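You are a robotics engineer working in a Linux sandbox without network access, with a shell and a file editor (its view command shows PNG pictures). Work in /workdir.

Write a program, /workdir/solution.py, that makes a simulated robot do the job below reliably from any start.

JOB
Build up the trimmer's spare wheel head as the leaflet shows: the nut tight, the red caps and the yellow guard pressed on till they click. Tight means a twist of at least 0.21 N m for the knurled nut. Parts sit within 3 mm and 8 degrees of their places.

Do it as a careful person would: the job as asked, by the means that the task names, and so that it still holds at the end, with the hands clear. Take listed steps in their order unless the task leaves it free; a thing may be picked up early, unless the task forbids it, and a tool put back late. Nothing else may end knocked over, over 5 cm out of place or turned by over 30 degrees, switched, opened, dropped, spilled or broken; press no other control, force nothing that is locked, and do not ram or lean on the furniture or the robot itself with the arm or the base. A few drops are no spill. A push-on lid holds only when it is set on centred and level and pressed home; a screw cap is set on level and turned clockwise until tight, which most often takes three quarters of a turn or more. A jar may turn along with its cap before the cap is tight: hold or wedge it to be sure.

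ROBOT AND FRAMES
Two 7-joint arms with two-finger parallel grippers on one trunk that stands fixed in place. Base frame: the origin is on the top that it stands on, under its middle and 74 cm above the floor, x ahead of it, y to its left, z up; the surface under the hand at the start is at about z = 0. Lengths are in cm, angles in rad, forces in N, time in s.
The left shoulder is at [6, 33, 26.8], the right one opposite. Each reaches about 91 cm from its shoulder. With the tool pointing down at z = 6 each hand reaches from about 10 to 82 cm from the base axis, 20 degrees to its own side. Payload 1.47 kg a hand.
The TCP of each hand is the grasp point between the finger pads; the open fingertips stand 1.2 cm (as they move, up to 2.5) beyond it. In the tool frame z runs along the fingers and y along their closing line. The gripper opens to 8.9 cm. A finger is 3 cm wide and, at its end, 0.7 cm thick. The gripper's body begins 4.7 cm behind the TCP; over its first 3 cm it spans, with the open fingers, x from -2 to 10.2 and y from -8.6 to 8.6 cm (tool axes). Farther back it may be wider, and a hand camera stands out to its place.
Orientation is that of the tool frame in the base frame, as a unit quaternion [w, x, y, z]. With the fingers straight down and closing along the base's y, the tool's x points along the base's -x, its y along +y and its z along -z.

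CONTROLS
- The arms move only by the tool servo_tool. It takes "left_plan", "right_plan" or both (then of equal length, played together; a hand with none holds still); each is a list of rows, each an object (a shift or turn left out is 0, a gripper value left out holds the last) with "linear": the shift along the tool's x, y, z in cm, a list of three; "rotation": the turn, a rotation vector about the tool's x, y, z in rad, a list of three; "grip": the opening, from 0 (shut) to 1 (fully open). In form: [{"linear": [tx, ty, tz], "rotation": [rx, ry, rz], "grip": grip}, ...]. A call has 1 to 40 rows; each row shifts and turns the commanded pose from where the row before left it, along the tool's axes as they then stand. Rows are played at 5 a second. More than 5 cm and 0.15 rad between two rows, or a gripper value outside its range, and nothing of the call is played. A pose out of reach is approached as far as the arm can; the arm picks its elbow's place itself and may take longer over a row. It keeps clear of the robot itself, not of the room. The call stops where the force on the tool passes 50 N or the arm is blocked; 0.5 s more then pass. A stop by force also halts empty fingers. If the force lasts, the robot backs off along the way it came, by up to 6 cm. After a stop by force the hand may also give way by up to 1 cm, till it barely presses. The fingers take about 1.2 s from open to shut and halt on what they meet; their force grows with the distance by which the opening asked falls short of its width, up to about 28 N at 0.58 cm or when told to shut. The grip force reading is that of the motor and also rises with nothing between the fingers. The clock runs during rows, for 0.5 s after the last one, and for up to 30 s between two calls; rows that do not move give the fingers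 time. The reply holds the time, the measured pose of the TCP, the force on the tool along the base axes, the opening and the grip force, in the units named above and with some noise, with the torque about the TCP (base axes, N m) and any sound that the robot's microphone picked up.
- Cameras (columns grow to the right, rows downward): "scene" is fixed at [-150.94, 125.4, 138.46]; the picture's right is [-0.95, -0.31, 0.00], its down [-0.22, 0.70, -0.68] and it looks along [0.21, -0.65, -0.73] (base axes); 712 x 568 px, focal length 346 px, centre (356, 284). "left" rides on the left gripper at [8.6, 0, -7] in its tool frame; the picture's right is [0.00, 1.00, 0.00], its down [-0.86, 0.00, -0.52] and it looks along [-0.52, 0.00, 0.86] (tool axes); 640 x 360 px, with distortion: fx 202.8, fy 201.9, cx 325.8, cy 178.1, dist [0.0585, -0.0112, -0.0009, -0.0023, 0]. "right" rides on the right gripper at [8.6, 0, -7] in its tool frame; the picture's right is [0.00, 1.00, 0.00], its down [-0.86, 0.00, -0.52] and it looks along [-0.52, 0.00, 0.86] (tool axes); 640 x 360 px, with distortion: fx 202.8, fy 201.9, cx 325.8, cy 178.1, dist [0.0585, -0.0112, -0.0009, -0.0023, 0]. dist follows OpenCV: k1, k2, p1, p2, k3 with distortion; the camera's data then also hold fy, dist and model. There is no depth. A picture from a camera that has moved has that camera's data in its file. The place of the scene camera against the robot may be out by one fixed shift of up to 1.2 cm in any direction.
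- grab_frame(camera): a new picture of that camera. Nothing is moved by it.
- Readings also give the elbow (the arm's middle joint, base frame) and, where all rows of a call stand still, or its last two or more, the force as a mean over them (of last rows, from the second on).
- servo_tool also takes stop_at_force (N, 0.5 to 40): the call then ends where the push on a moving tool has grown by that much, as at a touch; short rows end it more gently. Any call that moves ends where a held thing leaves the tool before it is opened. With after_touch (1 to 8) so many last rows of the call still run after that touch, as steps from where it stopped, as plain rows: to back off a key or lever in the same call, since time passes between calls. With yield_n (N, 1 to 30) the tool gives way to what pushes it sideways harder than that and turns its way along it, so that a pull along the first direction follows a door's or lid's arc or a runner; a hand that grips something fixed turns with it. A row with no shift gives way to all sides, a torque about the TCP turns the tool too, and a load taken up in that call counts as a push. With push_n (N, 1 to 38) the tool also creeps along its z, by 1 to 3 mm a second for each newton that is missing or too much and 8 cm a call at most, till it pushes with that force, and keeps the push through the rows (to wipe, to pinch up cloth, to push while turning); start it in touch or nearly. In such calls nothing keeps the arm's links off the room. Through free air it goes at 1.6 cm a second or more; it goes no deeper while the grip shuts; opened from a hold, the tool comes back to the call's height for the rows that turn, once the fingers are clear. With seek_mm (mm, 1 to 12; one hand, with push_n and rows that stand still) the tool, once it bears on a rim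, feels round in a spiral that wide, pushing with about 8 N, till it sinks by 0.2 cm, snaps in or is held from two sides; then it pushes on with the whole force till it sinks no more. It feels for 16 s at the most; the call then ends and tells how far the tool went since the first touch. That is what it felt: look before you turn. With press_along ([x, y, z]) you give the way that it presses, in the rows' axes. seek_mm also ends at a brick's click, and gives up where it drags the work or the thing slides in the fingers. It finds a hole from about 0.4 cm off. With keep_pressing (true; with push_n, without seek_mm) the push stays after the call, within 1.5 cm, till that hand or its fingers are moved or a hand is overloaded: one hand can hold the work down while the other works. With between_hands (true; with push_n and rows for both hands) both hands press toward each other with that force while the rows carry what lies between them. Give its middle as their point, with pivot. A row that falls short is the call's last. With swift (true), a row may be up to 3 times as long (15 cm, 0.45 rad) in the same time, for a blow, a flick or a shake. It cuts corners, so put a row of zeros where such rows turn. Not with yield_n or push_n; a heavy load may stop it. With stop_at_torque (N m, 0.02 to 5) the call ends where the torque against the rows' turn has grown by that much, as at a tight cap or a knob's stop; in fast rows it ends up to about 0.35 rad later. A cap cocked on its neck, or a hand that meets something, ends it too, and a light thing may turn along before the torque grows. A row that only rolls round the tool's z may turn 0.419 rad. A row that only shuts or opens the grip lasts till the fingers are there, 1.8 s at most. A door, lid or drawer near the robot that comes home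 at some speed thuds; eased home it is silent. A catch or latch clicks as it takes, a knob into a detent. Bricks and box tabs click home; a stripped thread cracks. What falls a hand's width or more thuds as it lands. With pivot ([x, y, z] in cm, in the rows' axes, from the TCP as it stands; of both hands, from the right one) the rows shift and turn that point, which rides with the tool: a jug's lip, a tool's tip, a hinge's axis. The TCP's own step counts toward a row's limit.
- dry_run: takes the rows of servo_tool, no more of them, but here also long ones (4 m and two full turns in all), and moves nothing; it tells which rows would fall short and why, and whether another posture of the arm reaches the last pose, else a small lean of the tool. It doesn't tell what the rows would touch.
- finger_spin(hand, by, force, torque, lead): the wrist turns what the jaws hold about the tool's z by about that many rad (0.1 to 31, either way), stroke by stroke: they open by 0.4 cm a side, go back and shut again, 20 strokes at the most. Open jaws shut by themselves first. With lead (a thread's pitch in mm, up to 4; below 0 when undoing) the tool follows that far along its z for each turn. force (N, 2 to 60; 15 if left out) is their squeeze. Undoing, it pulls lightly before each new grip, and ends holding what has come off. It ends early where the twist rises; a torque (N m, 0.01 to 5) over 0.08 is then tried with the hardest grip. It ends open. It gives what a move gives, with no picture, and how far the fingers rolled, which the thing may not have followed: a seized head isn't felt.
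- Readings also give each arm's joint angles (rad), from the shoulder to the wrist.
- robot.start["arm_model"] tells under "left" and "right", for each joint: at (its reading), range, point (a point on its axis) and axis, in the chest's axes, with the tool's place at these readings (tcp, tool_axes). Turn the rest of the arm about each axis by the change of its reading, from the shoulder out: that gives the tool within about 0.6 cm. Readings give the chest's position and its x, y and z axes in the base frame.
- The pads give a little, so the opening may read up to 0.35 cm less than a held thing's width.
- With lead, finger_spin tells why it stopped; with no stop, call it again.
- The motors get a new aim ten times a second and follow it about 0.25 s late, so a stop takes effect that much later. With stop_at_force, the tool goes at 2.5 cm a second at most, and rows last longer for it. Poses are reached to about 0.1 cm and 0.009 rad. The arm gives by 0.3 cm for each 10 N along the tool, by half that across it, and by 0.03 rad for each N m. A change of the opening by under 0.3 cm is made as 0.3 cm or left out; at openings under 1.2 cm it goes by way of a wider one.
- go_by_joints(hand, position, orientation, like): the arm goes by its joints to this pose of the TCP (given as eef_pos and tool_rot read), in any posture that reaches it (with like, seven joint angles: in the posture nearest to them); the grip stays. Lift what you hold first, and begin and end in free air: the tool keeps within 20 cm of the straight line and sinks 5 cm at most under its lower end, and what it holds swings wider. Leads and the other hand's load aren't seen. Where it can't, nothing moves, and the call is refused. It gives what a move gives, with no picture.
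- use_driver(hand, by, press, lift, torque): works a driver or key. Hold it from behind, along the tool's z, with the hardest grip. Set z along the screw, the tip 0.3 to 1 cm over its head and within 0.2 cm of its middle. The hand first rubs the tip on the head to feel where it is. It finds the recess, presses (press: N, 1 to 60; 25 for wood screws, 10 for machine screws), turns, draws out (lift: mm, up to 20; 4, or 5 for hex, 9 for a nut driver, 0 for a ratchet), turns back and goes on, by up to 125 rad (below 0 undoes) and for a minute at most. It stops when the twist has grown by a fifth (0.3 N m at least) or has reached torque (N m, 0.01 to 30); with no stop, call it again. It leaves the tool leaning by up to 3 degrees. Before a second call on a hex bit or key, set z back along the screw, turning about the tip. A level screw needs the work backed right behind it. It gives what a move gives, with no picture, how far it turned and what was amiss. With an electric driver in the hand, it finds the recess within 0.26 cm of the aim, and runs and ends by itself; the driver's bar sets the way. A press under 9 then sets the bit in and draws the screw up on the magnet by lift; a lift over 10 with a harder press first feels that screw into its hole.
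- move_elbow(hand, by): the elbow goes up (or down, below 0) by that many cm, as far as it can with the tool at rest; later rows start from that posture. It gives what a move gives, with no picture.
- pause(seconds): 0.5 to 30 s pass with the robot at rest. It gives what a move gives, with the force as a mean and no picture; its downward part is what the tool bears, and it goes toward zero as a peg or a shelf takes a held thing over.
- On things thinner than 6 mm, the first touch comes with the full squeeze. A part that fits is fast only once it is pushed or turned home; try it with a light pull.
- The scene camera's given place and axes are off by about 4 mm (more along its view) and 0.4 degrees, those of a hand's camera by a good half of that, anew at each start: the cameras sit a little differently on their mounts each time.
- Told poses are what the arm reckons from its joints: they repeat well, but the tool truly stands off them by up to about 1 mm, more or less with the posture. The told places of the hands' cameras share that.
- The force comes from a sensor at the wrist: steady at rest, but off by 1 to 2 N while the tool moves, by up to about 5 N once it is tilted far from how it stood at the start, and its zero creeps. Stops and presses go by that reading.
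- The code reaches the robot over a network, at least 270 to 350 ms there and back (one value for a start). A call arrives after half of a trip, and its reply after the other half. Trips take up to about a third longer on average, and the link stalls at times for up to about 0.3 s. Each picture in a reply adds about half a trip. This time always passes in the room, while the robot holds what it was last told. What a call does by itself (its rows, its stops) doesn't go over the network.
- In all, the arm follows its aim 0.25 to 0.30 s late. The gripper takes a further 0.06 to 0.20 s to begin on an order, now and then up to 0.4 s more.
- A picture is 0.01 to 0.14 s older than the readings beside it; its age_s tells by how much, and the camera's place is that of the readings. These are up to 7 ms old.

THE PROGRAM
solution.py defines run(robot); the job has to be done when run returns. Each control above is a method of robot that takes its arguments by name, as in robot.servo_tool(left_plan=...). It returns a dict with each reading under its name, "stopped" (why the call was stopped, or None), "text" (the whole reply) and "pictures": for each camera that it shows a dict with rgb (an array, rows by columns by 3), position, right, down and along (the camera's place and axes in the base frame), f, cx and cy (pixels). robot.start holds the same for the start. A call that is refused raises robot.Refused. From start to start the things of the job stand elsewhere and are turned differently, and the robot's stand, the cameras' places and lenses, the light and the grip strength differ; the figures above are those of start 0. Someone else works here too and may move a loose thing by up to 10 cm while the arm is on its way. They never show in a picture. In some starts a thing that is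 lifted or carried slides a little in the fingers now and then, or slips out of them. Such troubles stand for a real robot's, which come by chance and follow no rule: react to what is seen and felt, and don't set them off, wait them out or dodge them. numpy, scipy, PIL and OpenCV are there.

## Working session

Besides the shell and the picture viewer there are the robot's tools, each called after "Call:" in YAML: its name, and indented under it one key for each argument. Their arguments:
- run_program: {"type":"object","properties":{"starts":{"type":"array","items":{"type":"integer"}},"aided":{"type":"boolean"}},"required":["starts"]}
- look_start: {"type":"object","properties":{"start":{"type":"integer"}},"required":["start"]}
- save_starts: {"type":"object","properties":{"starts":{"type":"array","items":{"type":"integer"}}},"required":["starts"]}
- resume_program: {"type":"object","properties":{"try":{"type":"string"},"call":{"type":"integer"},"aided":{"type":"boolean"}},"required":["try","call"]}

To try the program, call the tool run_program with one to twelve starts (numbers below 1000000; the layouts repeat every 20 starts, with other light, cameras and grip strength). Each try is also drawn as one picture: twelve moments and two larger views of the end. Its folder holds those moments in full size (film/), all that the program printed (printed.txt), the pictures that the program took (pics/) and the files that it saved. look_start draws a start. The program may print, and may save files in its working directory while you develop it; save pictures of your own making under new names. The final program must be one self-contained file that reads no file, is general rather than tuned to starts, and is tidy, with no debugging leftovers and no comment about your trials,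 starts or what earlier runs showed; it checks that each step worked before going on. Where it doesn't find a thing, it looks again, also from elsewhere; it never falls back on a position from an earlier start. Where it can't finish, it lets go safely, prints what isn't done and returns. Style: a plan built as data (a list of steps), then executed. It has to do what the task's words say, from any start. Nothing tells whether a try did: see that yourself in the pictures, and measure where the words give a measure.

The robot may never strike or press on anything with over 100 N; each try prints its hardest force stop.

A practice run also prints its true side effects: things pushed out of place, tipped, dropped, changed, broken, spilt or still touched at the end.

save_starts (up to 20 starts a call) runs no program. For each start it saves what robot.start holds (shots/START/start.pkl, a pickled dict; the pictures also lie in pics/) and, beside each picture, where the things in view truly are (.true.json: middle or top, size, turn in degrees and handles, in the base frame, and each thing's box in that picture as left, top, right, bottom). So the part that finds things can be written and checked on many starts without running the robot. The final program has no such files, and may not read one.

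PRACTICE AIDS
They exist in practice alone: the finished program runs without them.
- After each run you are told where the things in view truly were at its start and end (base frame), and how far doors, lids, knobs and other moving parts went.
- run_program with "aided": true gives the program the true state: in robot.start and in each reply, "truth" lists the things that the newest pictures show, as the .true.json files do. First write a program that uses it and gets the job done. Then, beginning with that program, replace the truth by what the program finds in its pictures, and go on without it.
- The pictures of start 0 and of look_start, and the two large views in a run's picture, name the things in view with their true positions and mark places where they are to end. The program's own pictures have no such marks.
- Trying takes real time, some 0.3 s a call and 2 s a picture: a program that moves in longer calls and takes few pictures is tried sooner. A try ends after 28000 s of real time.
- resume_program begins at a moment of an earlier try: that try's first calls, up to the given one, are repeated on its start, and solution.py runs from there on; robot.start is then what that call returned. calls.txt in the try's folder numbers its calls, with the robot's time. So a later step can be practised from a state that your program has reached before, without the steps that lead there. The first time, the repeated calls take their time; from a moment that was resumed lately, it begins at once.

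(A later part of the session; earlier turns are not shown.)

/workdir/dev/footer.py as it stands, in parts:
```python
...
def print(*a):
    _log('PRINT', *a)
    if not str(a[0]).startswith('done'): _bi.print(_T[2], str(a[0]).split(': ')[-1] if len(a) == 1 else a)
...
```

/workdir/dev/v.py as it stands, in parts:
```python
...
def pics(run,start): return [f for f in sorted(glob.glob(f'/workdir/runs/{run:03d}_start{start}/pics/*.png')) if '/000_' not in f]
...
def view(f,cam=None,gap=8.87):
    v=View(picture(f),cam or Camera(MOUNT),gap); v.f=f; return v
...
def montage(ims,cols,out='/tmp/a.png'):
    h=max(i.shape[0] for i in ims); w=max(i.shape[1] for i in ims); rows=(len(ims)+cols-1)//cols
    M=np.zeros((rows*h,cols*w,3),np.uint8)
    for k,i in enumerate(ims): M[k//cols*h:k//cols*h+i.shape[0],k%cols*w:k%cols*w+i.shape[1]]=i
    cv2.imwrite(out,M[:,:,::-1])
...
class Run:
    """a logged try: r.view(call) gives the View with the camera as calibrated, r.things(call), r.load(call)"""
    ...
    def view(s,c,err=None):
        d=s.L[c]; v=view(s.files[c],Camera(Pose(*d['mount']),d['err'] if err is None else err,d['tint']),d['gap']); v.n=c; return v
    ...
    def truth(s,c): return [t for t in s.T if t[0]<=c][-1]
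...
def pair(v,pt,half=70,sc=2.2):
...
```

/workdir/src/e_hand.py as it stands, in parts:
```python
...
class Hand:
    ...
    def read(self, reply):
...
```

```bash
cd /workdir; sed -n 1,270p src/f_job.py
```

```text
# ---------------------------------------------------------------- grasps

ROOM = [(.8, .8), (.6, .45), (.4, .25), (.25, .1)]       # slack of each finger and margin around the hand, roomiest first
PITCHES = (0, 10, 20, 28, -10, -20, -28)


@dataclass
class Grasp:
    pose: Pose
    width: float
    cost: float
    rest_pitch: float           # the tool's pitch at which the part is to be set down
    ready: bool = False         # whether the part can be set on as it is held
    gap: float = FULL_GAP


def least_height(pitch):
    """How high the middle of the fingertips must stay for their lower corner to clear the floor."""
    return .27 + 1.52 * np.sin(np.radians(abs(pitch)))


def upright_grasps(thing):
    """Grasps with which a standing part can be set on. The nut can be spun only by an upright tool."""
    kind, grip = thing.kind, thing.kind.grip
    for pitch, yaw in product(PITCHES, range(0, 360, 15) if kind.round else (grip.yaw, grip.yaw + 180)):
        tips = about_z(yaw * kind.round) @ (*grip.tips[:2], max(grip.tips[2], least_height(pitch)))
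        pose = thing.pose @ backed(tool_pose(tips, yaw, pitch), fingertip(grip.width))
        yield Grasp(pose, grip.width, 3 * bool(pitch) + abs(pitch) / 20 + .5 * (pitch < 0), pitch, kind is not NUT or not pitch)


def loose_grasps(thing):
    """Grasps with which a fallen part can be tipped upright and, failing these, any part be moved as it lies."""
    up, points = thing.pose.R[:, 2], thing.pose(thing.kind.shape.points)
    flat_axis = min(thing.pose.R.T[::-1] if not thing.kind.round else [up], key=lambda axis: abs(axis[2]))

    def across(tips, yaw, pitch, cost, rest_pitch):
        pose = tool_pose((*tips[:2], thing.foot + least_height(pitch)), yaw, pitch)
        local = pose.inverse()(points)
        spans = local[(np.abs(local[:, 0]) < 1.6) & (local[:, 2] < 0), 1]
        if len(spans) and .5 < np.ptp(spans) < 8.2:
            centre = Pose((0, (spans.min() + spans.max()) / 2, -fingertip(np.ptp(spans))))
            yield Grasp(pose @ centre, np.ptp(spans), cost, rest_pitch)

    for yaw in heading(flat_axis) + np.arange(0, 360, 30 if thing.kind.round and abs(up[2]) > .9 else 90):
        away = about_z(yaw)[:, 0]
        if thing.fallen and (away @ up < -.35 or up[2] < -.95):
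            tips = thing.middle + away * (((thing.corners - thing.middle) @ away).max() - 2.25)
            yield from across(tips, yaw, 0, 0, max(-thing.pose.tilt, -72))
        for pitch, shift in product(PITCHES, (0, .8, -.8)):
            yield from across(thing.middle + shift * away, yaw, pitch, 8 + abs(pitch) / 10 + abs(shift), pitch)


# ---------------------------------------------------------------- the work

HOVER = 7.8         # the height of a part's underside just over the spindles
CLEAR = 13.5        # the height of the TCP well over the finished head


@dataclass
class Step:
    what: str
    kind: Kind
    seat: Pose              # the part's place on the casting
    depth: float            # how far it goes onto its pins
    finish: Callable        # what makes it fast and checks it, once it is set on


class Fitter:
    def __init__(self, robot):
        self.robot, self.bench = robot, Bench()
        self.hands = [Hand(robot, name) for name in SHOULDERS]
        self.at_work = self.hands[1]
        self.missed = []        # the poses of grasps that failed

    # ------------------------------------------------------------ getting about

    def way_is_clear(self, hand, goals, gap, margin):
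        """Tells whether the hand and its load pass from the first pose through the others without a touch."""
        things, shape = self.bench.obstacles(), hand_shape(round(gap, 1), margin, 1.2)
        poses = hand.path(goals, 2, 12)[len(hand.path(goals[:1], 2, 12)) - 1:]
        if not all(hand.suits(pose, lenient=True) and lowest(pose, gap) > 1.2 for pose in poses):
            return False
        return not any(collides(shape, pose, things) or hand.load and collides(with_margin(hand.load.kind), pose @ hand.load.pose, things)
                       for pose in [poses[-1], *poses])

    def route(self, hand, goal, gap):
        """Poses that lead up, over everything in the way and down to the goal; None if there are none."""
        start, ways, things = hand.pose, [], self.bench.obstacles()
        if any(collides(hand_shape(round(gap, 1), .1), goal.raised(height), things) for height in (0, 2, 4, 8)):
            return None
        for lift in (0, 2, 4, 7, 11, 16):
            height = min(max(start.p[2], goal.p[2]) + lift, max(28, start.p[2]))
            first, last = [Pose((*end.p[:2], height), end.R) if lift else end for end in (start, goal)]
            ways.append((lift, [first, last]))
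            for cost, spot in ((8, start.p[:2]), (8, goal.p[:2]), (12, (32, 24 * hand.side))):
                ways.append((lift + cost, [first, *[hand.swung(end, (*spot, height)) for end in (start, goal)], last]))
        for margin in (1., .25):
            for _, way in sorted(ways, key=lambda way: way[0]):
                if self.way_is_clear(hand, way, min(gap, hand.gap), margin):
                    return way + [goal]
        return None

    def travel(self, hand, goal, gap=None, then=()):
        """Takes the hand to a pose from which it can go on through further ones. Returns whether there was a way."""
        if self.at_work is not hand:
            self.park()
            self.at_work = hand
        way = self.route(hand, goal, gap or hand.gap)
        if not (way and hand.reaches([*way, *then])):
            return False
        for pose in way:
            if not hand.pose.near(pose, .3, 1.2):
                hand.go(pose, 2.5 if hand.load else 4.5, gap if gap and gap < hand.gap - .3 else None)
        if gap and abs(hand.gap - gap) > .3:
            hand.set_gap(gap)
        return True

    def park(self):
        """Takes the hand at work out to its own side."""
        hand = self.at_work
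        if not any(self.travel(hand, tool_pose((29, 48 * hand.side, 24), yaw * hand.side)) for yaw in (90, 180, 0)):
            raise Trouble(f'the {hand.name} hand has no way out')

    # ------------------------------------------------------------ finding things

    def views_from(self, hand, stations):
        """A view from each station (position, yaw and pitch) that the hand can get to."""
        for station in stations:
            if hand.suits(tool_pose(*station)) and self.travel(hand, tool_pose(*station), FULL_GAP):
                yield hand.look()

    def views_of(self, hand, thing):
        """Close views of a thing from clearly different sides, those with the freest sight first."""
        sights = []
        for pitch, yaw in product((0, 15, -15, 30), range(0, 360, 36)):
            pose = backed(tool_pose(thing.middle, yaw, pitch), 8)
            if hand.suits(pose):
                eye = pose(hand.camera.mount.p)
                sights.append((8 * self.bench.hidden_share(eye, thing) + abs(pitch) / 20, pose, unit(eye - thing.middle)))
        while sights:
            sights.sort(key=lambda sight: sight[0] + abs(hand.wind(sight[1]) - hand.wind(hand.pose)) / 200)
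            _, pose, ray = sights.pop(0)
            if self.travel(hand, pose, FULL_GAP):
                sights = [sight for sight in sights if sight[2] @ ray < np.cos(np.radians(32))]
                yield hand.look()

    def find_casting(self, hand):
        middle = self.bench.leaflet.pose.p[1]
        stations = [((x, middle + y * hand.side, 24), 90 * hand.side) for x, y in ((31, -3), (31, -11), (31, 8), (24, -3))]
        if not any(map(self.bench.find_casting, self.views_from(hand, stations))):
            raise Trouble('the casting was not found')

    def calibrate(self, hand):
        """Finds how the hand's camera sits on its mount, from views of the casting with the tool turned."""
        casting = self.bench.casting
        yaws = np.array([0, 90, 180]) * hand.side
        views = list(self.views_from(hand, [(casting.pose((0, 0, CLEAR)) + about_z(yaw) @ (2, 0, 0), yaw) for yaw in yaws]))

        def place(unknowns, view):
            view.correct(unknowns[:6])
            return casting.pose.nudged(np.array([*unknowns[6:8], 0, 0, 0, unknowns[8]]))

        unknowns, support = fit(views, CASTING.shape, place, [.25] * 3 + [.005] * 3 + [.4, .4, .01], (10, 7, 4, 2.5, 1.5, 1.5))
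        if support < .35:
            raise Trouble(f'the {hand.name} camera could not be checked on the casting')
        hand.camera.error = unknowns[:6]
        casting.pose = place(unknowns, views[0])

    def survey(self):
        left = self.hands[0]
        for hand in self.hands:
            hand.go(Pose((min(hand.pose.p[0], 31), hand.pose.p[1], max(hand.pose.p[2], 26)), hand.pose.R))
        if not any(map(self.bench.find_leaflet, self.views_from(left, [((31, y, 26), 0, 25) for y in (3, 15, -9)]))):
            raise Trouble('the leaflet was not found')
        self.find_casting(left)
        for hand in self.hands:
            self.calibrate(hand)
            middle = self.bench.casting.pose.p[1]
            for view in self.views_from(hand, [((31, middle + y * hand.side, 24), 90 * hand.side) for y in (14, 32)]):
                self.bench.note(view)

    def search(self):
        """Views from all over the bench, with the hand at work first."""
        middle = self.bench.casting.pose.p[1]
        for x, z, yaw, ys in ((31, 24, 90, (-4, 14, 32)), (26, 20, 0, (0, 20, 36)), (32, 20, 180, (0, 20, 36))):
            for hand in sorted(self.hands, key=lambda hand: hand is not self.at_work):
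                yield from self.views_from(hand, [((x, middle + y * hand.side, z), yaw * hand.side) for y in ys])

    def find(self, kind):
        """The likeliest loose part of this kind; where none is well known, it is searched for."""
        for view in chain([None], self.search()):
            if view:
                self.bench.note(view)
            part = self.bench.likeliest(kind)
            if part and part.score > .5:
                break
        if not part:
            raise Trouble(f'the {kind.name} was not found')
        return part

    def inspect(self, hand, thing):
        """Looks at a part from two sides. Returns it as it stands, with the views."""
        for _ in range(3):
            views = list(islice(self.views_of(hand, thing), 2))
            if len(views) < 2:
                return None, views
            for view in views:
                self.bench.note(view)
            expected, thing = thing, self.bench.locate(views, thing)
            if not thing:
                self.bench.refute(expected)
                raise Trouble(f'no {expected.kind.name} was where it had been seen')
            if length(thing.middle - expected.middle) < 3:
                break
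        return thing, views

    # ------------------------------------------------------------ taking a part

    def room(self, pose, width, floor, but=None):
        """The index of the roomiest way for the hand to stand open at a pose; None if it can't."""
        things = [thing for thing in self.bench.obstacles(but) if thing.top > floor + .25]
        if lowest(pose, width) > floor + .15:
            for index, (slack, margin) in enumerate(ROOM):
                if not collides(hand_shape(round(width + 2 * slack, 1), margin), pose, things):
                    return index
        return None

    def grasps(self, hand, thing):
        """The grasps for which there is room, the best first."""
        grasps = [] if thing.fallen else list(upright_grasps(thing))
        if thing.fallen or thing.kind in (GUIDE, GUARD):
            grasps += loose_grasps(thing)
        for grasp in grasps:
            wind = hand.wind(grasp.pose)
            grasp.cost += abs(wind - hand.wind(hand.pose)) / 200 + abs(wind - 180) / 300
            grasp.cost += 3 * sum(grasp.pose.near(pose, 1.5, 35) for pose in self.missed)
            if grasp.ready and not thing.kind.round:
                grasp.cost += abs(hand.wind(self.bench.casting.pose @ thing.pose.inverse() @ grasp.pose) - 180) / 100
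        fitting = []
        for grasp in sorted(grasps, key=lambda grasp: grasp.cost):
            if len(fitting) < 30 and hand.suits(grasp.pose):
                room = self.room(grasp.pose, grasp.width, thing.foot, but=thing)
                if room is not None:
                    grasp.cost += .3 * room ** 2
                    grasp.gap = min(grasp.width + 2 * ROOM[room][0], FULL_GAP)
                    fitting.append(grasp)
        return sorted(fitting, key=lambda grasp: grasp.cost)

    def close_on(self, hand, thing, grasp, views):
        """Takes the part, after a last look between the open fingers."""
        self.missed.append(grasp.pose)
        hand.go(backed(grasp.pose, 3))
        if hand.feel_to(grasp.pose, .4) and length(hand.pose.p - grasp.pose.p) > .3:
            raise Trouble(f'the fingers met something on the way to the {thing.kind.name}')
        view, exact = hand.look(), thing
        if self.bench.hidden_share(view.camera.p, thing) < .4:
            seen, support = refit([view], thing, [.1, .1, .03, 0, 0, .01])
            if support * view.fill(seen) < .15 or length(seen.middle - thing.middle) > .3:
                raise Trouble(f'the {thing.kind.name} was not between the fingers')
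            exact = refit(views + [view], thing, [.1, .1, .1, .003, .003, .02], (2, 1.5))[0]
        if not hand.grip(exact, grasp.width):
            hand.set_gap(grasp.gap)
            raise Trouble(f'the fingers did not close on the {thing.kind.name}')
        hand.rest_pitch = grasp.rest_pitch
        self.missed.pop()
        if thing.kind is NUT and length(thing.pose.p - self.bench.casting.pose((*STUD, 6.5))) < .7:
            self.unscrew(hand)
        self.bench.loose.remove(thing)
```

```bash
cd /workdir; sed -n 270,520p src/f_job.py
```

```text
        self.bench.loose.remove(thing)
        hand.go(hand.pose.raised(1.5), .5)

    def unscrew(self, hand):
        """Spins the held nut off the stud, for a new start."""
        load = hand.load
        if not any('come off' in hand.spin(-25, torque=.6, lead=-1.) for _ in range(6)):
            raise Trouble('the nut did not come off')
        hand.load = load

    def pick_up(self, thing):
        """Picks a part up with whichever hand gets at it. Returns the grasp; None if there is none."""
        for hand in sorted(self.hands, key=lambda hand: (hand.failures, length(thing.middle[:2] - hand.shoulder))):
            found, views = self.inspect(hand, thing)
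            for grasp in self.grasps(hand, found) if found else []:
                if self.travel(hand, backed(grasp.pose, 5), grasp.gap, then=[grasp.pose]):
                    self.close_on(hand, found, grasp, views)
                    return grasp
        return None

    def make_room(self, thing):
        """Moves aside the nearest part that hems in this one."""
        neighbours = [other for other in self.bench.loose if other.kind.grip and .7 < length(other.middle - thing.middle) < 9]
        for other in sorted(neighbours, key=lambda other: length(other.middle - thing.middle)):
            if self.pick_up(other):
                return self.set_down(self.at_work)
        self.bench.refute(thing)
        raise Trouble(f'the {thing.kind.name} can\'t be got at')

    def take(self, kind):
        """Returns the hand that holds a part of this kind, upright and ready to be set on."""
        thing = self.find(kind)
        for _ in range(6):
            grasp = self.pick_up(thing)
            if not grasp:
                self.make_room(thing)
            elif not grasp.ready:
                thing = self.set_down(self.at_work)
            else:
                return self.at_work
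        raise Trouble(f'the {kind.name} could not be taken upright')

    def resting_poses(self, hand):
        """Poses of the tool at which the held part stands on a free spot, those nearest to its pitch first."""
        load = hand.load
        spots = list(islice(self.bench.free_spots(hand.shoulder, hand.pose.p, load.kind.shape.radius), 80))
        for pitch in np.linspace(hand.rest_pitch, 0, 1 + int(abs(hand.rest_pitch) / 3)):
            winds = sorted((90, 60, 270, 300) if pitch < -35 else range(45, 345, 45), key=lambda wind: abs(wind - hand.wind(hand.pose)))
            for spot, wind in product(spots, winds):
                pose = tool_pose((0, 0, 0), heading(spot[:2] - hand.shoulder) + wind, pitch)
                part = Thing(load.kind, pose @ load.pose)
                pose = pose.shifted(spot - [*part.middle[:2], part.foot])
                if lowest(pose, hand.gap) < spot[2] + .16:
                    break
                awkward = part.pose.tilt > 48 and abs(wrap(heading(part.pose.R[:, 2]) - hand.bearing(pose))) > 125
                footprint = with_margin(load.kind).corners @ part.pose.R.T + (pose @ load.pose).p
                if hand.suits(pose) and not awkward and self.bench.is_free(outline_of(footprint), .5) and self.room(pose, hand.gap, spot[2]) == 0:
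                    yield pose, spot[2]

    def set_down(self, hand):
        """Stands the held part on a free spot and returns it."""
        for pose, floor in islice(self.resting_poses(hand), 40):
            if self.travel(hand, pose.raised(2.5), then=[pose]):
                hand.go(pose.raised(1.2), .6)
                hand.feel_to(pose.raised(-.4), .15)
                part = hand.release(.8)
                if part.pose.tilt < 48:
                    part.pose = level(*part.pose.p[:2], floor, part.pose.yaw)
                self.bench.loose.append(part)
                hand.go(backed(hand.pose, 3).raised(3), 1.)
                return part
        raise Trouble(f'there is no place to set the {hand.load.kind.name} down')

    # ------------------------------------------------------------ setting a part on

    def placings(self, hand, step):
        """Ways to set the held part on, the best first: its seat as turned, the height to let go at, the fingers' slack."""
        load, choices = hand.load, []
        for yaw in range(0, 360, 15) if load.kind.round else [0]:
            seat = step.seat @ level(0, 0, 0, yaw)
            pose = self.bench.casting.pose @ seat @ load.pose.inverse()
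            for drop in np.arange(0, max(step.depth - .4, .1), .1) if hand.suits(pose) else []:
                room = self.room(pose.raised(drop), load.kind.grip.width, DECK)
                if room is not None:
                    cost = 3 * drop + .4 * room + abs(hand.wind(pose) - hand.wind(hand.pose)) / 400 + abs(hand.wind(pose) - 180) / 300
                    choices.append((cost, seat, drop, min(ROOM[room][0], .4)))
                    break
        return [choice[1:] for choice in sorted(choices, key=lambda choice: choice[0])]

    def check_hold(self, hand):
        """Looks at the held part over the casting, and corrects the places of both."""
        view, bench, expected = hand.look(), self.bench, hand.held
        reaches = (6, 4, 2.5, 1.5, 1.5)
        held, support = refit([view], expected, [.1, .03, .03, .01, .05, .01], reaches, axes=hand.pose.R)
        shift = held.middle - expected.middle
        hand.load.pose = hand.load.pose.shifted(shift @ hand.pose.R)
        if support < .25 or not Pose(held.middle, held.pose.R).near(Pose(expected.middle, expected.pose.R), .3, 6):
            raise Trouble(f'the {held.kind.name} slid in the fingers')
        casting, support = refit([view], bench.casting, [.3, .3, .1, .001, .001, .004], reaches, [held, *bench.fitted])
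        if support < .3:
            self.set_down(hand)
            self.find_casting(hand)
            raise Trouble('the casting was not where it had been seen')
        bench.casting = casting

    def set_on(self, hand, step):
        """Lowers the held part onto its pins and lets go, unless it has yet to be screwed on."""
        def tool(height):
            return self.bench.casting.pose @ seat.raised(height) @ hand.load.pose.inverse()

        def is_on():
            return hand.pose.p[2] < tool(drop).p[2] + min((step.depth - drop) / 2, .5)

        hover = HOVER - step.seat.p[2]
        for seat, drop, slack in self.placings(hand, step):
            if self.travel(hand, tool(hover + 2), then=[tool(drop)]):
                break
        else:
            raise OutOfReach(f'there is no room for the {hand.name} hand to set the {step.kind.name} on')
        hand.clicked = False
        for _ in range(3):
            hand.go(tool(hover + .3), 1.)
            self.check_hold(hand)
            hand.settle(tool(hover))
            hand.feel_to(tool(drop or -.15))
            if step.kind is NUT:
                if hand.stands_over(tool(0), .18):
                    return
            else:
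                if not is_on():
                    hand.servo([{}] * 3, push_n=10, seek_mm=4, press_along=(-UP @ hand.pose.R).tolist())
                if is_on():
                    self.bench.loose.append(hand.release(slack))
                    return
            hand.go(hand.pose.raised(tool(hover + .3).p[2] - hand.pose.p[2]), .3)
        raise Trouble(f'the {step.kind.name} did not go on')

    def check_seat(self, hand, step):
        """Lifts the hand and looks, from other sides too if need be, whether the part sits at its place."""
        bench = self.bench
        expected = Thing(step.kind, bench.casting.pose @ step.seat)
        height, lean = (.6, 15) if step.kind is SHIELD else (.25, 6)        # the shield tips till a wheel weighs on it
        hand.go(hand.pose.raised(CLEAR - hand.pose.p[2]), 1.)
        hand.set_gap(FULL_GAP)
        for view in chain([hand.look()], islice(self.views_of(hand, expected), 2)):
            seen, support = refit([view], expected, [.02, .02, .3, .02, .02, .01], (6, 4, 2.5, 1.5), [bench.casting, *bench.fitted])
            if support > .3 and view.fill(seen) > .3 and -.4 < seen.pose.p[2] - step.seat.p[2] < height and seen.pose.tilt < lean:
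                return
        raise Trouble(f'the {step.kind.name} does not sit at its place')

    def press_home(self, hand, step):
        """Presses on the part with the shut fingertips, ever harder, till it clicks."""
        top = (self.bench.casting.pose @ step.seat)((*step.kind.grip.tips[:2], step.kind.shape.corners[:, 2].max()))
        pose = backed(tool_pose(top, attitude(hand.pose)[0]), fingertip(0))
        hand.go(hand.pose.raised(pose.p[2] + 1.6 - hand.pose.p[2]), 1.)
        hand.set_gap(0)
        hand.go(pose.raised(1))
        if hand.feel_to(pose.raised(-.5)):
            for force in (20, 30, 38):
                if not hand.clicked:
                    hand.servo([{}] * 5, push_n=force)
            if not hand.clicked:
                hand.move(hand.pose.raised(-2), .1, stop_at_force=40)
        hand.go(hand.pose.raised(3), 1.)
        if not hand.clicked:
            raise Trouble(f'the {step.kind.name} did not click')

    def screw_tight(self, hand, step):
        """Spins the held nut down till the twist has risen to well over the one asked for."""
        self.bench.loose.append(hand.held)
        for _ in range(6):
            if 'rose to the torque' in hand.spin(20, torque=.3, lead=1.):
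                return self.check_seat(hand, step)
            if hand.gap < NUT.grip.width:
                break
        hand.set_gap(NUT.grip.width + 1.6)
        raise Trouble(f'the {step.kind.name} did not come tight')

    # ------------------------------------------------------------ whole steps

    def empty_hand(self):
        """Draws the hand at work back, and sets down what it holds."""
        hand = self.at_work
        hand.go(backed(hand.pose, max(0, min(4, CLEAR - hand.pose.p[2]))), 1.)
        if hand.load:
            self.set_down(hand)

    def do(self, step):
        for hand in self.hands:
            hand.failures = 0
        for attempt in range(12):
            try:
                if attempt:
                    self.empty_hand()
                hand = self.take(step.kind)
                self.set_on(hand, step)
                step.finish(self, hand, step)
                self.bench.mount(step.kind, step.seat)
                return
            except Trouble as trouble:
                print(f'{step.what}: {trouble}')
                self.at_work.failures += isinstance(trouble, OutOfReach)
                if isinstance(trouble, Dropped):
                    self.bench.expect_fallen(trouble.part)
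        raise Trouble('the step failed too often')

    def leave(self):
        """Lets go of what is held and takes the hands clear."""
        for action in (self.empty_hand, self.park):
            try:
                action()
            except (Trouble, self.robot.Refused) as trouble:
                print(f'on leaving: {trouble}')


PLAN = [
    Step('bush on the left spindle', BUSH, level(*LEFT_SPINDLE, DECK), 2.67, Fitter.check_seat),
    Step('bush on the right spindle', BUSH, level(*RIGHT_SPINDLE, DECK), 2.67, Fitter.check_seat),
    Step('dust shield over the bushes, lip at the back', SHIELD, level(.75, -.272, 5.), 1.6, Fitter.check_seat),
    Step('feed wheel on the left bush', FEED_WHEEL, level(*LEFT_SPINDLE, 5.25), 1.3, Fitter.check_seat),
    Step('pinch wheel on the right bush', PINCH_WHEEL, level(*RIGHT_SPINDLE, 5.25), 1.3, Fitter.check_seat),
    Step('red cap pressed on the left spindle', CAP, level(*LEFT_SPINDLE, 6.6), .67, Fitter.press_home),
    Step('red cap pressed on the right spindle', CAP, level(*RIGHT_SPINDLE, 6.6), .67, Fitter.press_home),
    Step('edge guide on stud and dowel, point to the wheels', GUIDE, level(-4.66, -.57, DECK), 1.17, Fitter.check_seat),
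    Step('knurled nut tight on the stud', NUT, level(*STUD, 6.2), 0, Fitter.screw_tight),
    Step('yellow guard pressed on the rear pins', GUARD, level(3.17, 0, DECK), .92, Fitter.press_home),
]


def run(robot):
    fitter, todo = Fitter(robot), list(PLAN)
    try:
        fitter.survey()
        while todo:
            fitter.do(todo[0])
            print('done:', todo.pop(0).what)
    except (Trouble, robot.Refused) as trouble:
        print(f'stopped: {trouble}')
        print('not done:', '; '.join(step.what for step in todo))
    fitter.leave()
```

```bash
cd /workdir; cat dev/topple.py dev/footer.py dev/v.py dev/f.sh dev/ed.py dev/loc.py dev/locs.py dev/topples.py; ls runs
```

```text
# ================================================================ DEV: topple each part before its step
_do = Fitter.do
_rng = [None]
def _topple(self, step):
    if _rng[0] is None: _rng[0] = np.random.default_rng(int(abs(self.hands[0].camera.error).sum() * 1e6))
    hand = self.take(step.kind); pitch = -_rng[0].uniform(*TOPPLE)
    spots = list(islice(self.bench.free_spots(hand.shoulder, hand.pose.p, 3), 30))
    for spot, wind in product(spots, (90, 270, 60, 300)):
        pose = tool_pose(spot, heading(spot[:2] - hand.shoulder) + wind, pitch)
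        pose = pose.shifted((*(spot - pose(hand.load.middle))[:2], 0))
        pose = pose.raised(spot[2] + 2.2 - min(lowest(pose, hand.gap), Thing(step.kind, pose @ hand.load.pose).foot))
        if hand.suits(pose) and self.travel(hand, pose):
            part = hand.release(1.5); hand.servo([{}] * 5); hand.go(hand.pose.raised(5)); self.bench.expect_fallen(part)
            _log('TOPPLED', step.kind.name, round(pitch), _s(part)); return
    _log('NOT TOPPLED'); self.set_down(hand)
def _do2(self, step):
    try: _topple(self, step)
    except Trouble as e:
        print('topple failed', e)
        if isinstance(e, Dropped): self.bench.expect_fallen(e.part)
        self.empty_hand()
    try: _do(self, step)
    except Trouble as e:
        print('GAVE UP ' + step.kind.name); self.empty_hand()
Fitter.do = _do2


# ================================================================ DEV LOGGING
import json as _json, time as _time, traceback as _tb, builtins as _bi, pickle as _pk
np.set_printoptions(precision=3, suppress=True, linewidth=250)
_LOG = open('log.txt', 'w'); _T = [0., None, 0, [], {}]
def _log(*a): _bi.print(f'[{_T[2]:3d} {_T[0]:6.1f}]', *a, file=_LOG, flush=True)
def print(*a):
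    _log('PRINT', *a)
    if not str(a[0]).startswith('done'): _bi.print(_T[2], str(a[0]).split(': ')[-1] if len(a) == 1 else a)
def _s(x):
    if isinstance(x, Pose):
        if x.R[2, 2] < -.2 and getattr(x, 'tool', True):
            yaw, lean = attitude(x); return f'T({x.p.round(2)} y{yaw:.1f} l{np.degrees(lean[:2]).round(1)})'
        return f'P({x.p.round(3)} y{x.yaw:.1f} t{x.tilt:.1f})'
    if isinstance(x, Thing): return f'<{x.kind.name} {x.pose.p.round(3)} y{x.pose.yaw:.1f} t{x.pose.tilt:.1f} s{x.score:.2f}>'
    if isinstance(x, Grasp): return f'G({_s(x.pose)} gap{x.gap:.1f} sd{x.rest_pitch}{x.ready} c{x.cost:.1f})'
    if isinstance(x, (Hand, Kind)): return x.name
    if isinstance(x, Step): return x.what[:25]
    if isinstance(x, View): return f'v{x.n}'
    if isinstance(x, (list, tuple)): return '[' + ' '.join(_s(i) for i in x[:12]) + ']'
    if isinstance(x, (float, np.floating)): return f'{x:.3f}'
    if isinstance(x, Shape) or callable(x): return '_'
    return str(x)
class _Proxy:
    def __init__(s, r): s.r = r; s.start = r.start; s.Refused = r.Refused
    def __getattr__(s, name):
        def call(**k):
            _T[2] += 1
            r = getattr(s.r, name)(**k)
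            _T[0] = r.get('time', _T[0]); h = 'left' if 'left_plan' in k or 'left' in k.values() else 'right'
            if r.get('truth'):
                _T[3].append((_T[2], _T[0], h, r.get(h + '_eef_pos'), r.get(h + '_tool_rot'), r.get(h + '_finger_gap'), [(t['name'], t['centre'], t['yaw'], t['tilt']) for t in r['truth']]))
            extra = [l[:260] for l in r['text'].split('\n') if not l.startswith(('time', 'left_', 'right_', 'chest', 'left joint', 'right joint', 'head'))]
            if name == 'dry_run':
                if 'every row' not in r['text']: _log('   dry', extra)
            elif name != 'grab_frame':
                if name == 'finger_spin' or 'push_n' in k: extra.append(('M', r[h + '_moment']))
                w, x, y, z = r[h + '_tool_rot']; P = Pose(r[h + '_eef_pos'], Rotation.from_quat([x, y, z, w]).as_matrix())
                _log('  ', h[0], name[:5], len(k.get(h + '_plan', '')), {a: b for a, b in k.items() if 'plan' not in a} or '', _s(P), 'F', r[h + '_contact_force'], 'gap', r[h + '_finger_gap'], 'j', np.round(r[h + '_joint angles'], 1)[[0, 1, 2, 6]], extra or '')
            return r
        return call
def _wrap(owner, name, after=None):
    f = owner[name] if isinstance(owner, dict) else getattr(owner, name)
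    def g(*a, **k):
        b = a if isinstance(owner, dict) else a[1:]
        _log('>', name, _s(b)); t = _time.process_time(); r = f(*a, **k)
        _log('<', name, _s(r), f'cpu{_time.process_time() - t:.1f}', after(*a) if after else ''); return r
    if isinstance(owner, dict): owner[name] = g
    else: setattr(owner, name, g)
_look = Hand.look
def _l(self):
    v = _look(self); v.n = _T[2]; _T[4][v.n] = dict(h=self.name, gap=self.gap, err=self.camera.error, mount=(self.camera.mount.p, self.camera.mount.R), tint=self.camera.bench_tint,
        load=self.load and (self.load.kind.name, self.load.pose.p, self.load.pose.R), things=[(t.kind.name, t.pose.p, t.pose.R, i >= len(_F[0].bench.things) - len(_F[0].bench.mounted)) for i, t in enumerate(_F[0].bench.things)]); _log('   look'); return v
Hand.look = _l
_F = []
_init = Fitter.__init__
def _i(self, r): _init(self, r); _F.append(self)
Fitter.__init__ = _i
for _n in 'inspect make_room close_on set_down check_hold set_on press_home screw_tight check_seat empty_hand do'.split():
    if hasattr(Fitter, _n): _wrap(Fitter, _n)
for _p in PLAN: _p.finish = getattr(Fitter, _p.finish.__name__)
_wrap(Fitter, 'calibrate', lambda s, h: (h.camera.error, _s(s.bench.casting)))
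_note = Bench.note
def _n2(self, view):
    t = _time.process_time(); r = _note(self, view); _log('   note', f'cpu{_time.process_time() - t:.1f}', ' '.join(f'{t.kind.name.split()[-1 if "wheel" not in t.kind.name else 0]}{t.middle[:2].round(1)}t{t.pose.tilt:.0f}s{t.score:.2f}' for t in self.boards + self.loose)); return r
Bench.note = _n2
_refit = refit
def refit(views, thing, *a, **k):
    r = _refit(views, thing, *a, **k)
    import sys
    c = sys._getframe(1).f_code.co_name
    if c in ('close_on', 'check_hold', 'check_seat'):
        ax = k.get('axes', np.eye(3))
        _log('     refit', c, _s(r[0]), 'd', ax.T @ (r[0].pose.p - thing.pose.p), np.degrees(ax.T @ turn_vector(r[0].pose.R @ thing.pose.R.T)).round(1), f'sup{r[1]:.2f}', 'fill', [round(float(v.fill(r[0])), 2) for v in views])
    return r
_run = run
def run(robot):
    try: _run(_Proxy(robot))
    except Exception: _log(_tb.format_exc()); _bi.print(_tb.format_exc()[-600:])
    _pk.dump((_T[3], _T[4]), open('dev.pkl', 'wb')); _bi.print('end at call', _T[2], 'time', _T[0], 'cpu', round(_time.process_time()))
import json,glob,sys,os
import numpy as np, cv2
np.set_printoptions(precision=3,suppress=True,linewidth=200)
for _f in sorted(glob.glob('/workdir/src/[a-d]_*.py')): exec(compile(open(_f).read(),_f,'exec'))
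def pics(run,start): return [f for f in sorted(glob.glob(f'/workdir/runs/{run:03d}_start{start}/pics/*.png')) if '/000_' not in f]
def picture(f):
    d=json.load(open(f[:-4]+'.json')); d['rgb']=cv2.imread(f)[:,:,::-1].copy(); return d
_t=np.radians(31.1)
MOUNT=Pose((8.6,0,-7),[[0,-np.cos(_t),-np.sin(_t)],[1,0,0],[0,-np.sin(_t),np.cos(_t)]])
def view(f,cam=None,gap=8.87):
    v=View(picture(f),cam or Camera(MOUNT),gap); v.f=f; return v
def truthpose(t): return level(t['centre'][0],t['centre'][1],t['foot_top_z'][0],t['yaw']+90)
def overlay(v,items,sc=4,pad=14,gamma=.7,size=None,others=()):
    os_=[Outline(v,s,p,others) for s,p in items]; px=np.vstack([o.pixels for o in os_]+[v.project(p(s.middle))[None] for s,p in items])
    lo=np.floor(px.min(0)-pad).astype(int); hi=np.ceil(px.max(0)+pad).astype(int)
    if size: sc=size/max(hi-lo)
    M=np.array([[-sc,0,sc*hi[0]],[0,-sc,sc*hi[1]]],float)
    im=cv2.warpAffine((255*(picture(v.f)['rgb']/255)**gamma).astype(np.uint8),M,tuple(((hi-lo)*sc).astype(int)),flags=cv2.INTER_CUBIC)
    for o in os_:
        for q in o.pixels:
            cv2.circle(im,tuple(np.round((hi-q)*sc*8).astype(int)),6,(255,0,255),-1,cv2.LINE_AA,3)
    return im
def montage(ims,cols,out='/tmp/a.png'):
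    h=max(i.shape[0] for i in ims); w=max(i.shape[1] for i in ims); rows=(len(ims)+cols-1)//cols
    M=np.zeros((rows*h,cols*w,3),np.uint8)
    for k,i in enumerate(ims): M[k//cols*h:k//cols*h+i.shape[0],k%cols*w:k%cols*w+i.shape[1]]=i
    cv2.imwrite(out,M[:,:,::-1])
def label(im,t):
    cv2.putText(im,t,(3,12),0,.42,(255,255,0),1,cv2.LINE_AA); return im
import pickle,re
_KN={k.name:k for k in PARTS+[BLOCK,BOARD,CASTING,LEAFLET]}
class Run:
    """a logged try: r.view(call) gives the View with the camera as calibrated, r.things(call), r.load(call)"""
    def __init__(s,run,start):
        s.dir=f'/workdir/runs/{run:03d}_start{start}'; s.T,s.L=pickle.load(open(s.dir+'/dev.pkl','rb')); s.calls=sorted(s.L)
        s.files=dict(zip(s.calls,pics(run,start))); s.log=open(s.dir+'/log.txt').read().split('\n')
    def view(s,c,err=None):
        d=s.L[c]; v=view(s.files[c],Camera(Pose(*d['mount']),d['err'] if err is None else err,d['tint']),d['gap']); v.n=c; return v
    def things(s,c): return [Thing(_KN[n],Pose(p,R)) for n,p,R,f in s.L[c]['things']]
    def fitted(s,c): return [Thing(_KN[n],Pose(p,R)) for n,p,R,f in s.L[c]['things'] if f]
    def load(s,c): l=s.L[c]['load']; return l and Thing(_KN[l[0]],Pose(l[1],l[2]))
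    def truth(s,c): return [t for t in s.T if t[0]<=c][-1]
    def at(s,word): return [int(l[1:4]) for l in s.log if word in l]
def seg(v):
    pal=np.array([(120,170,120),(0,120,0),(80,90,140),(200,200,200),(255,0,0),(0,0,255),(255,230,0),(200,140,90),(255,0,255),(0,0,0)],np.uint8)
    return pal[v.colour]
def pair(v,pt,half=70,sc=2.2):
    c=v.project(np.array(pt,float)[None])[0].astype(int); im=(255*(picture(v.f)['rgb']/255)**.7).astype(np.uint8)
    out=[]
    for a in (im,seg(v)):
        a=cv2.copyMakeBorder(a,300,300,300,300,cv2.BORDER_CONSTANT); x,y=np.clip(c,-200,[840,560])+300
        out.append(cv2.resize(a[y-half:y+half,x-half:x+half][::-1,::-1],None,fx=sc,fy=sc,interpolation=cv2.INTER_CUBIC))
    label(out[0],str(getattr(v,'n','')))
    return out
# f.sh run start a b [width] : log lines without notes and looks
awk -F'[][ ]+' -v a=$3 -v b=$4 '$2>=a && $2<=b' /workdir/runs/$(printf %03d $1)_start$2/log.txt | grep -v -E " look$| note |^\[.*< [a-z_]+ None" | sed -E 's/^\[ *([0-9]+) +[0-9.]+\] +/\1 /; s/ +/ /g; s/the commanded pose[^"]*//; s/approached as far as the arm can//; s/\(1 is at the shoulder\)//' | cut -c1-${5:-210}
def sub(f,a,b,cnt=1):
    s=open(f).read(); assert a in s,(f,a); open(f,'w').write(s.replace(a,b,cnt))
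def between(f,a,b,new):
    s=open(f).read(); i=s.index(a); j=s.index(b,i) if b else len(s); open(f,'w').write(s[:i]+new+s[j:])
G,B,V,D,H,J=['/workdir/src/'+n+'.py' for n in 'a_geometry b_things c_vision d_bench e_hand f_job'.split()]
# locate() on the logged inspections of a run:  loc.py run start
exec(open('/workdir/dev/v.py').read())
import time
def bench_at(r,c):
    B=Bench(); ths=r.things(c); fit_=r.fitted(c)
    for t,(n,p,R,f) in zip(ths,r.L[c]['things']):
        if t.kind is CASTING: B.casting=t
        elif t.kind is LEAFLET: B.leaflet=t
        elif t.kind is BOARD: B.boards.append(t)
        elif f: B.mounted.append(Thing(t.kind,B.casting.pose.inverse()@t.pose))
        else: t.score=.5; B.loose.append(t)
    return B
TN={'feed wheel':'spare feed wheel','pinch wheel':'spare pinch wheel'}
if __name__=='__main__':
  r=Run(int(sys.argv[1]),int(sys.argv[2]))
  for i,l in enumerate(r.log):
    m=re.search(r'> inspect \[(\w+) <([a-z ]+) \[([-\d. ]+)\]',l)
    if m:
        c0=int(l[1:4]); cs=[c for c in r.calls if c>c0][:2]; B=bench_at(r,cs[0]); vs=[r.view(c) for c in cs]
        exp=Thing(_KN[m[2]],Pose([float(x) for x in m[3].split()])); t0=time.time()
        f=B.locate(vs,exp); tr=min([t for t in r.truth(cs[1])[6] if t[0]==TN.get(m[2],m[2])],key=lambda t:length(np.array(t[1])-exp.middle))
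        print(cs,m[2],f and f'{(f.corners.min(0)+f.corners.max(0))/2-tr[1]} y{f.pose.yaw:.0f} t{f.pose.tilt:.1f} s{f.score:.2f}',tr[1:],f'{time.time()-t0:.1f}s')
# locs.py run [run..] : locate() on all logged inspections; prints the bad ones and the error spread
exec(open('/workdir/dev/loc.py').read().split("if __name__")[0])
from multiprocessing import Pool
cv2.setNumThreads(1)
def one(d):
    run,st=int(d.split('/')[-1][:3]),int(d.split('start')[-1]); r=Run(run,st); out=[]
    if not r.T: return out
    for i,l in enumerate(r.log):
        m=re.search(r'> inspect \[(\w+) <([a-z ]+) \[([-\d. ]+)\]',l)
        if not m: continue
        c0=int(l[1:4]); cs=[c for c in r.calls if c>c0][:2]
        if len(cs)<2 or r.L[cs[0]]['h']!=r.L[cs[1]]['h']: continue
        B=bench_at(r,cs[0]); vs=[r.view(c) for c in cs]
        exp=Thing(_KN[m[2]],Pose([float(x) for x in m[3].split()])); t0=time.time()
        trs=[t for c in cs for t in r.truth(c)[6] if t[0]==TN.get(m[2],m[2]) and length(np.array(t[1])-exp.middle)<6]
        if any(length(v.camera.p-exp.middle)>25 for v in vs): continue
        f=B.locate(vs,exp); dt=time.time()-t0
        if not trs: out.append((run,st,cs,m[2],'FALSE' if f else None,0,0,0,f and f.score,dt)); continue
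        tr=min(trs,key=lambda t:length(np.array(t[1])-exp.middle))
        if not f: out.append((run,st,cs,m[2],'MISSED',0,0,0,0,dt)); continue
        d=f.middle-tr[1]; dy=0 if f.kind.round or tr[3]>30 else wrap(f.pose.yaw-tr[2]-90); dtl=f.pose.tilt-tr[3]
        out.append((run,st,cs,m[2],'BAD' if length(d)>.3 or abs(dy)>3 or abs(dtl)>5 else 'ok',d,dy,dtl,f.score,dt))
    return out
ds=[d for a in sys.argv[1:] for d in sorted(glob.glob(f'/workdir/runs/{int(a):03d}_start*'))]
res=sum(Pool(2).map(one,ds,1),[])
for x in res:
    if x[4] not in('ok',None): print(x[:5],np.round(x[5],2),np.round(x[6:],2))
for k in sorted({x[3] for x in res}):
    o=[x for x in res if x[3]==k and x[4]=='ok']
    if o: print(k,len(o),'d max',np.abs([x[5] for x in o]).max(0).round(2),'yaw',np.abs([x[6] for x in o]).max().round(1),'tilt',np.abs([x[7] for x in o]).max().round(1),'score',np.round(np.percentile([x[8] for x in o],[0,50]),2),'t',np.round(np.mean([x[9] for x in o]),1))
# topples.py run : what followed each toppling
exec(open('/workdir/dev/v.py').read())
TN={'feed wheel':'spare feed wheel','pinch wheel':'spare pinch wheel'}
for d in sorted(glob.glob(f'/workdir/runs/{int(sys.argv[1]):03d}_start*')):
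    st=int(d.split('start')[-1]); r=Run(int(sys.argv[1]),st); out=''; on=False; last=None
    for l in r.log:
        if not l.startswith('['): continue
        c=int(l[1:].split()[0])
        m=re.search(r'TOPPLED ([a-z ]+) (-?\d+) <[a-z ]+ \[(.*?)\]',l)
        if m: p=[float(x) for x in m[3].split()]; out+=f'\n {c} {m[1].split()[-1 if "wheel" not in m[1] else 0]} {m[2]} @{p[0]:.0f},{p[1]:.0f}:'; on=True; name=TN.get(m[1],m[1]); n=0
        if not on: continue
        m=re.search(r'> close_on \[\w+ <([a-z ]+) \[(.*?)\] y\S+ t(\S+) s(\S+)>.*sd(\S+?)(True|False)',l)
        if m:
            p=np.array([float(x) for x in m[2].split()]); tr=[t for x in r.T if c<=x[0]<c+8 for t in x[6] if t[0]==TN.get(m[1],m[1]) and length(np.array(t[1])-p)<5]
            n+=1
            if n<7: out+=f' [{c} {p[0]:.0f},{p[1]:.0f} t{float(m[3]):.0f}/{tr[0][3] if tr else "?"} sd{float(m[5]):.0f}]'
        if 'PRINT' in l:
            t=l.split(': ')[-1] if 'done' not in l and 'GAVE' not in l else l.split('PRINT ')[1][:7]
            t=re.sub(r'(the |no )?(flanged bush|dust shield|feed wheel|pinch wheel|spindle cap|edge guide|knurled nut|finger guard) ?','',t)[:22]
            if t!=last: out+=f' !{c} {t}'
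            last=t
            if 'GAVE' in l: on=False
        if '< do ' in l: out+=' OK'; on=False
    print(st,out)
002_start1
003_start0
004_start0
005_start0
006_start0
007_start0
008_start0
008_start1
008_start2
008_start3
008_start4
008_start5
008_start6
008_start7
008_start8
008_start9
009_start10
009_start11
009_start12
009_start13
009_start14
009_start15
009_start16
009_start17
009_start18
009_start19
010_start0
011_start21
011_start22
011_start23
011_start25
011_start26
011_start33
012_start0
012_start3
012_start7
013_start0
013_start3
013_start7
014_start40
014_start41
014_start42
014_start43
014_start46
014_start47
014_start54
014_start56
015_start61
015_start62
015_start63
015_start65
015_start67
015_start70
015_start71
015_start73
015_start74
015_start75
015_start78
015_start79
016_start62
017_start67
018_start80
018_start81
018_start84
018_start87
018_start89
018_start92
```

```bash
cd /workdir; python dev/topples.py 18 | cut -c1-420; cat > /tmp/c1.py <<'E'
exec(open('/workdir/dev/loc.py').read().split("if __name__")[0])
ims=[]
for st,c0,p in ((84,1064,None),(89,931,None)):
    r=Run(18,st)
    cs=[c for c in r.calls if c<c0][-2:]+[c for c in r.calls if c>c0][:1]
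    tr=[t for t in r.truth(c0+4)[6] if t[0]=='spindle cap']; print(tr,cs)
    t=[t for t in tr if t[3]>150][0]
    for c in cs:
        v=r.view(c); ims.append(pair(v,t[1],half=30,sc=4)[0])
montage(ims,3)
E
python /tmp/c1.py
```

```text
80 
 68 bush -115 @13,8: !75 was where it had been  [86 37,-26 t0/0 sd0] OK
81 
 65 bush -118 @30,41: !72 was where it had been  [83 35,-38 t0/0 sd0] OK
84 
 64 bush -106 @13,8: !71 was where it had been  [83 35,-17 t0/0 sd0] OK
 959 feed -116 @32,-38: [968 31,-36 t1/0 sd0] OK
 1001 pinch -84 @34,-17: [1010 35,-17 t0/0 sd0] OK
 1048 cap -125 @32,51: [1064 40,38 t1/180 sd0] !1095 did not go on [1113 16,8 t2/180 sd0] [1167 16,8 t1/180 sd0] [1221 16,8 t2/180 sd0] [1271 16,8 t2/180 sd0] [1323 16,8 t1/180 sd0] !1548 the left hand was stop !1550 the left hand fell sho !1550 GAVE UP
87 
 62 bush -73 @19,-12: [71 20,-14 t180/180 sd-72] [91 21,-7 t100/101 sd-72] !98 slipped out of the fin [108 17,-8 t0/0 sd0] OK
89 
 67 bush -100 @15,10: !74 was where it had been  [85 39,-31 t0/0 sd0] OK
 170 bush -108 @36,43: [185 41,36 t100/101 sd-72] [208 40,41 t0/0 sd0] OK
 246 shield -105 @34,39: [271 43,32 t3/156 sd0] !274 was not between the fi [284 43,33 t10/156 sd0] !286 the fingers met someth [296 43,33 t19/156 sd0] !301 the fingers did not cl !323 was where it had been  !382 was not found !738 GAVE UP
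 802 pinch -102 @36,-29: [817 38,-33 t90/90 sd0] [839 38,-26 t89/90 sd0] [859 36,-27 t91/90 sd-72] [879 40,-30 t0/180 sd0] OK
 916 cap -95 @36,39: [931 37,36 t1/180 sd-20] !969 did not go on [986 16,0 t1/180 sd0] [1040 16,-2 t1/180 sd0] [1091 16,-2 t2/180 sd0] [1141 16,-2 t1/180 sd0] [1198 16,-2 t1/180 sd0] !1283 did not click !1326 did not go on !1382 did not click !1423 did not go on !1427 slipped out of the fin !1437 was where it had been  !1437 GAVE UP
 1463 cap -76 @13,4: [1476 10,2 t90/90 sd-72] [1506 32,24 t0/0 sd0] OK
 1546 guide -76 @30,21: !1553 was where it had been  [1678 29,19 t90/90 sd-72] [1701 36,40 t0/180 sd0] OK
 1742 nut -111 @34,-35: [1751 34,-33 t0/0 sd0] OK
 1791 guard -99 @34,26: [1805 33,14 t179/180 sd-72] [1827 30,23 t90/90 sd-72] [1849 32,29 t56/57 sd-56] [1869 29,22 t59/57 sd-59] [1889 32,26 t58/57 sd-57] [1909 27,19 t58/57 sd-58] !1920 could not be taken upr !1975 there is no place to s !1985 GAVE UP
92 
 65 bush -88 @28,45: [80 24,55 t0/0 sd0] OK
 120 bush -111 @30,-41: !127 was where it had been  [136 25,-33 t100/101 sd10] [158 30,-43 t100/101 sd-72] [178 34,-45 t0/0 sd0] OK
 219 shield -102 @42,43: [239 49,31 t2/0 sd0] OK
 281 feed -114 @30,-41: [296 28,-46 t1/180 sd0] OK
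 332 pinch -93 @36,-21: !395 was not found !460 was where it had been  !515 was not found !579 was where it had been  !762 was not found !825 was where it had been  !1017 GAVE UP
 1086 cap -124 @34,-23: !1093 was where it had been  [1102 27,-6 t90/90 sd-72] [1126 30,-18 t0/0 sd0] OK
 1171 guide -109 @30,23: [1186 31,27 t1/180 sd0] OK
 1228 nut -70 @30,-23: [1237 29,-23 t90/90 sd-72] [1257 32,-22 t0/0 sd0] OK
 1296 guard -69 @36,32: [1312 35,34 t89/90 sd-72] [1333 32,31 t56/57 sd-56] [1353 34,47 t58/57 sd-58] [1373 37,50 t58/57 sd-58] [1393 33,52 t58/57 sd-58] [1413 35,56 t58/57 sd-58] !1424 could not be taken upr !2245 there is no place to s !2249 GAVE UP
[('spindle cap', [40.5, 38.2, 1.7], 44.0, 179)] [1059, 1062, 1067]
[('spindle cap', [-3.4, -11.0, 0.9], -29.0, 90), ('spindle cap', [37.4, 36.3, 0.8], 4.0, 180)] [926, 929, 934]
```

View /tmp/a.png

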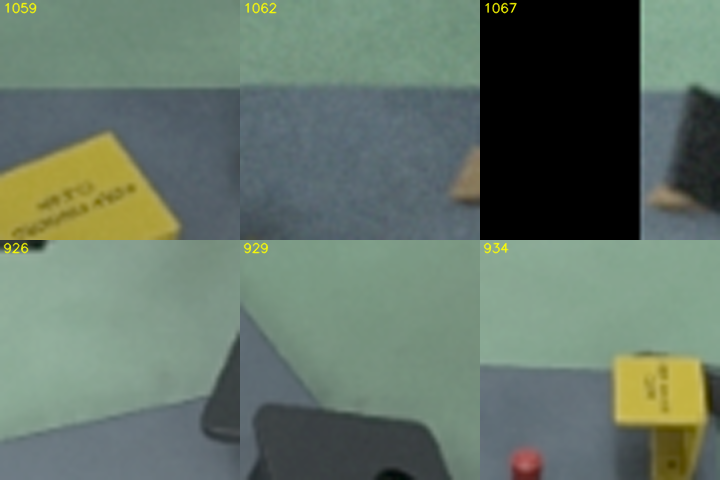

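```bash
cd /workdir; ls runs/018_start84/pics | tail -3; ls runs/018_start84/pics | grep -E '^[0-9]{4}' | head -3; sed -i "s#def pics(run,start): return \[f for f in sorted(glob.glob(f'/workdir/runs/{run:03d}_start{start}/pics/\*.png'))#def pics(run,start): return [f for f in sorted(glob.glob(f'/workdir/runs/{run:03d}_start{start}/pics/*.png'),key=lambda f:int(f.split('/')[-1].split('_')[0]))#" dev/v.py; grep -n "def pics" dev/v.py; python - <<'E'
exec(open('/workdir/dev/v.py').read())
for st in (84,89,92):
    r=Run(18,st); print(len(r.calls),len(pics(18,st)), r.calls[:3], [f.split('/')[-1] for f in pics(18,st)[:3]], r.calls[-1], pics(18,st)[-1])
E
python /tmp/c1.py
```

```text
988_left.png
994_left.json
994_left.png
1003_left.json
1003_left.png
1009_right.json
5:def pics(run,start): return [f for f in sorted(glob.glob(f'/workdir/runs/{run:03d}_start{start}/pics/*.png'),key=lambda f:int(f.split('/')[-1].split('_')[0])) if '/000_' not in f]
336 336 [7, 10, 13] ['008_left.png', '012_left.png', '015_left.png'] 1536 /workdir/runs/018_start84/pics/1612_left.png
374 374 [7, 10, 13] ['008_left.png', '012_left.png', '015_left.png'] 1973 /workdir/runs/018_start89/pics/2055_left.png
443 443 [7, 10, 13] ['008_left.png', '012_left.png', '015_left.png'] 2243 /workdir/runs/018_start92/pics/2327_left.png
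[('spindle cap', [40.5, 38.2, 1.7], 44.0, 179)] [1059, 1062, 1067]
[('spindle cap', [-3.4, -11.0, 0.9], -29.0, 90), ('spindle cap', [37.4, 36.3, 0.8], 4.0, 180)] [926, 929, 934]
```

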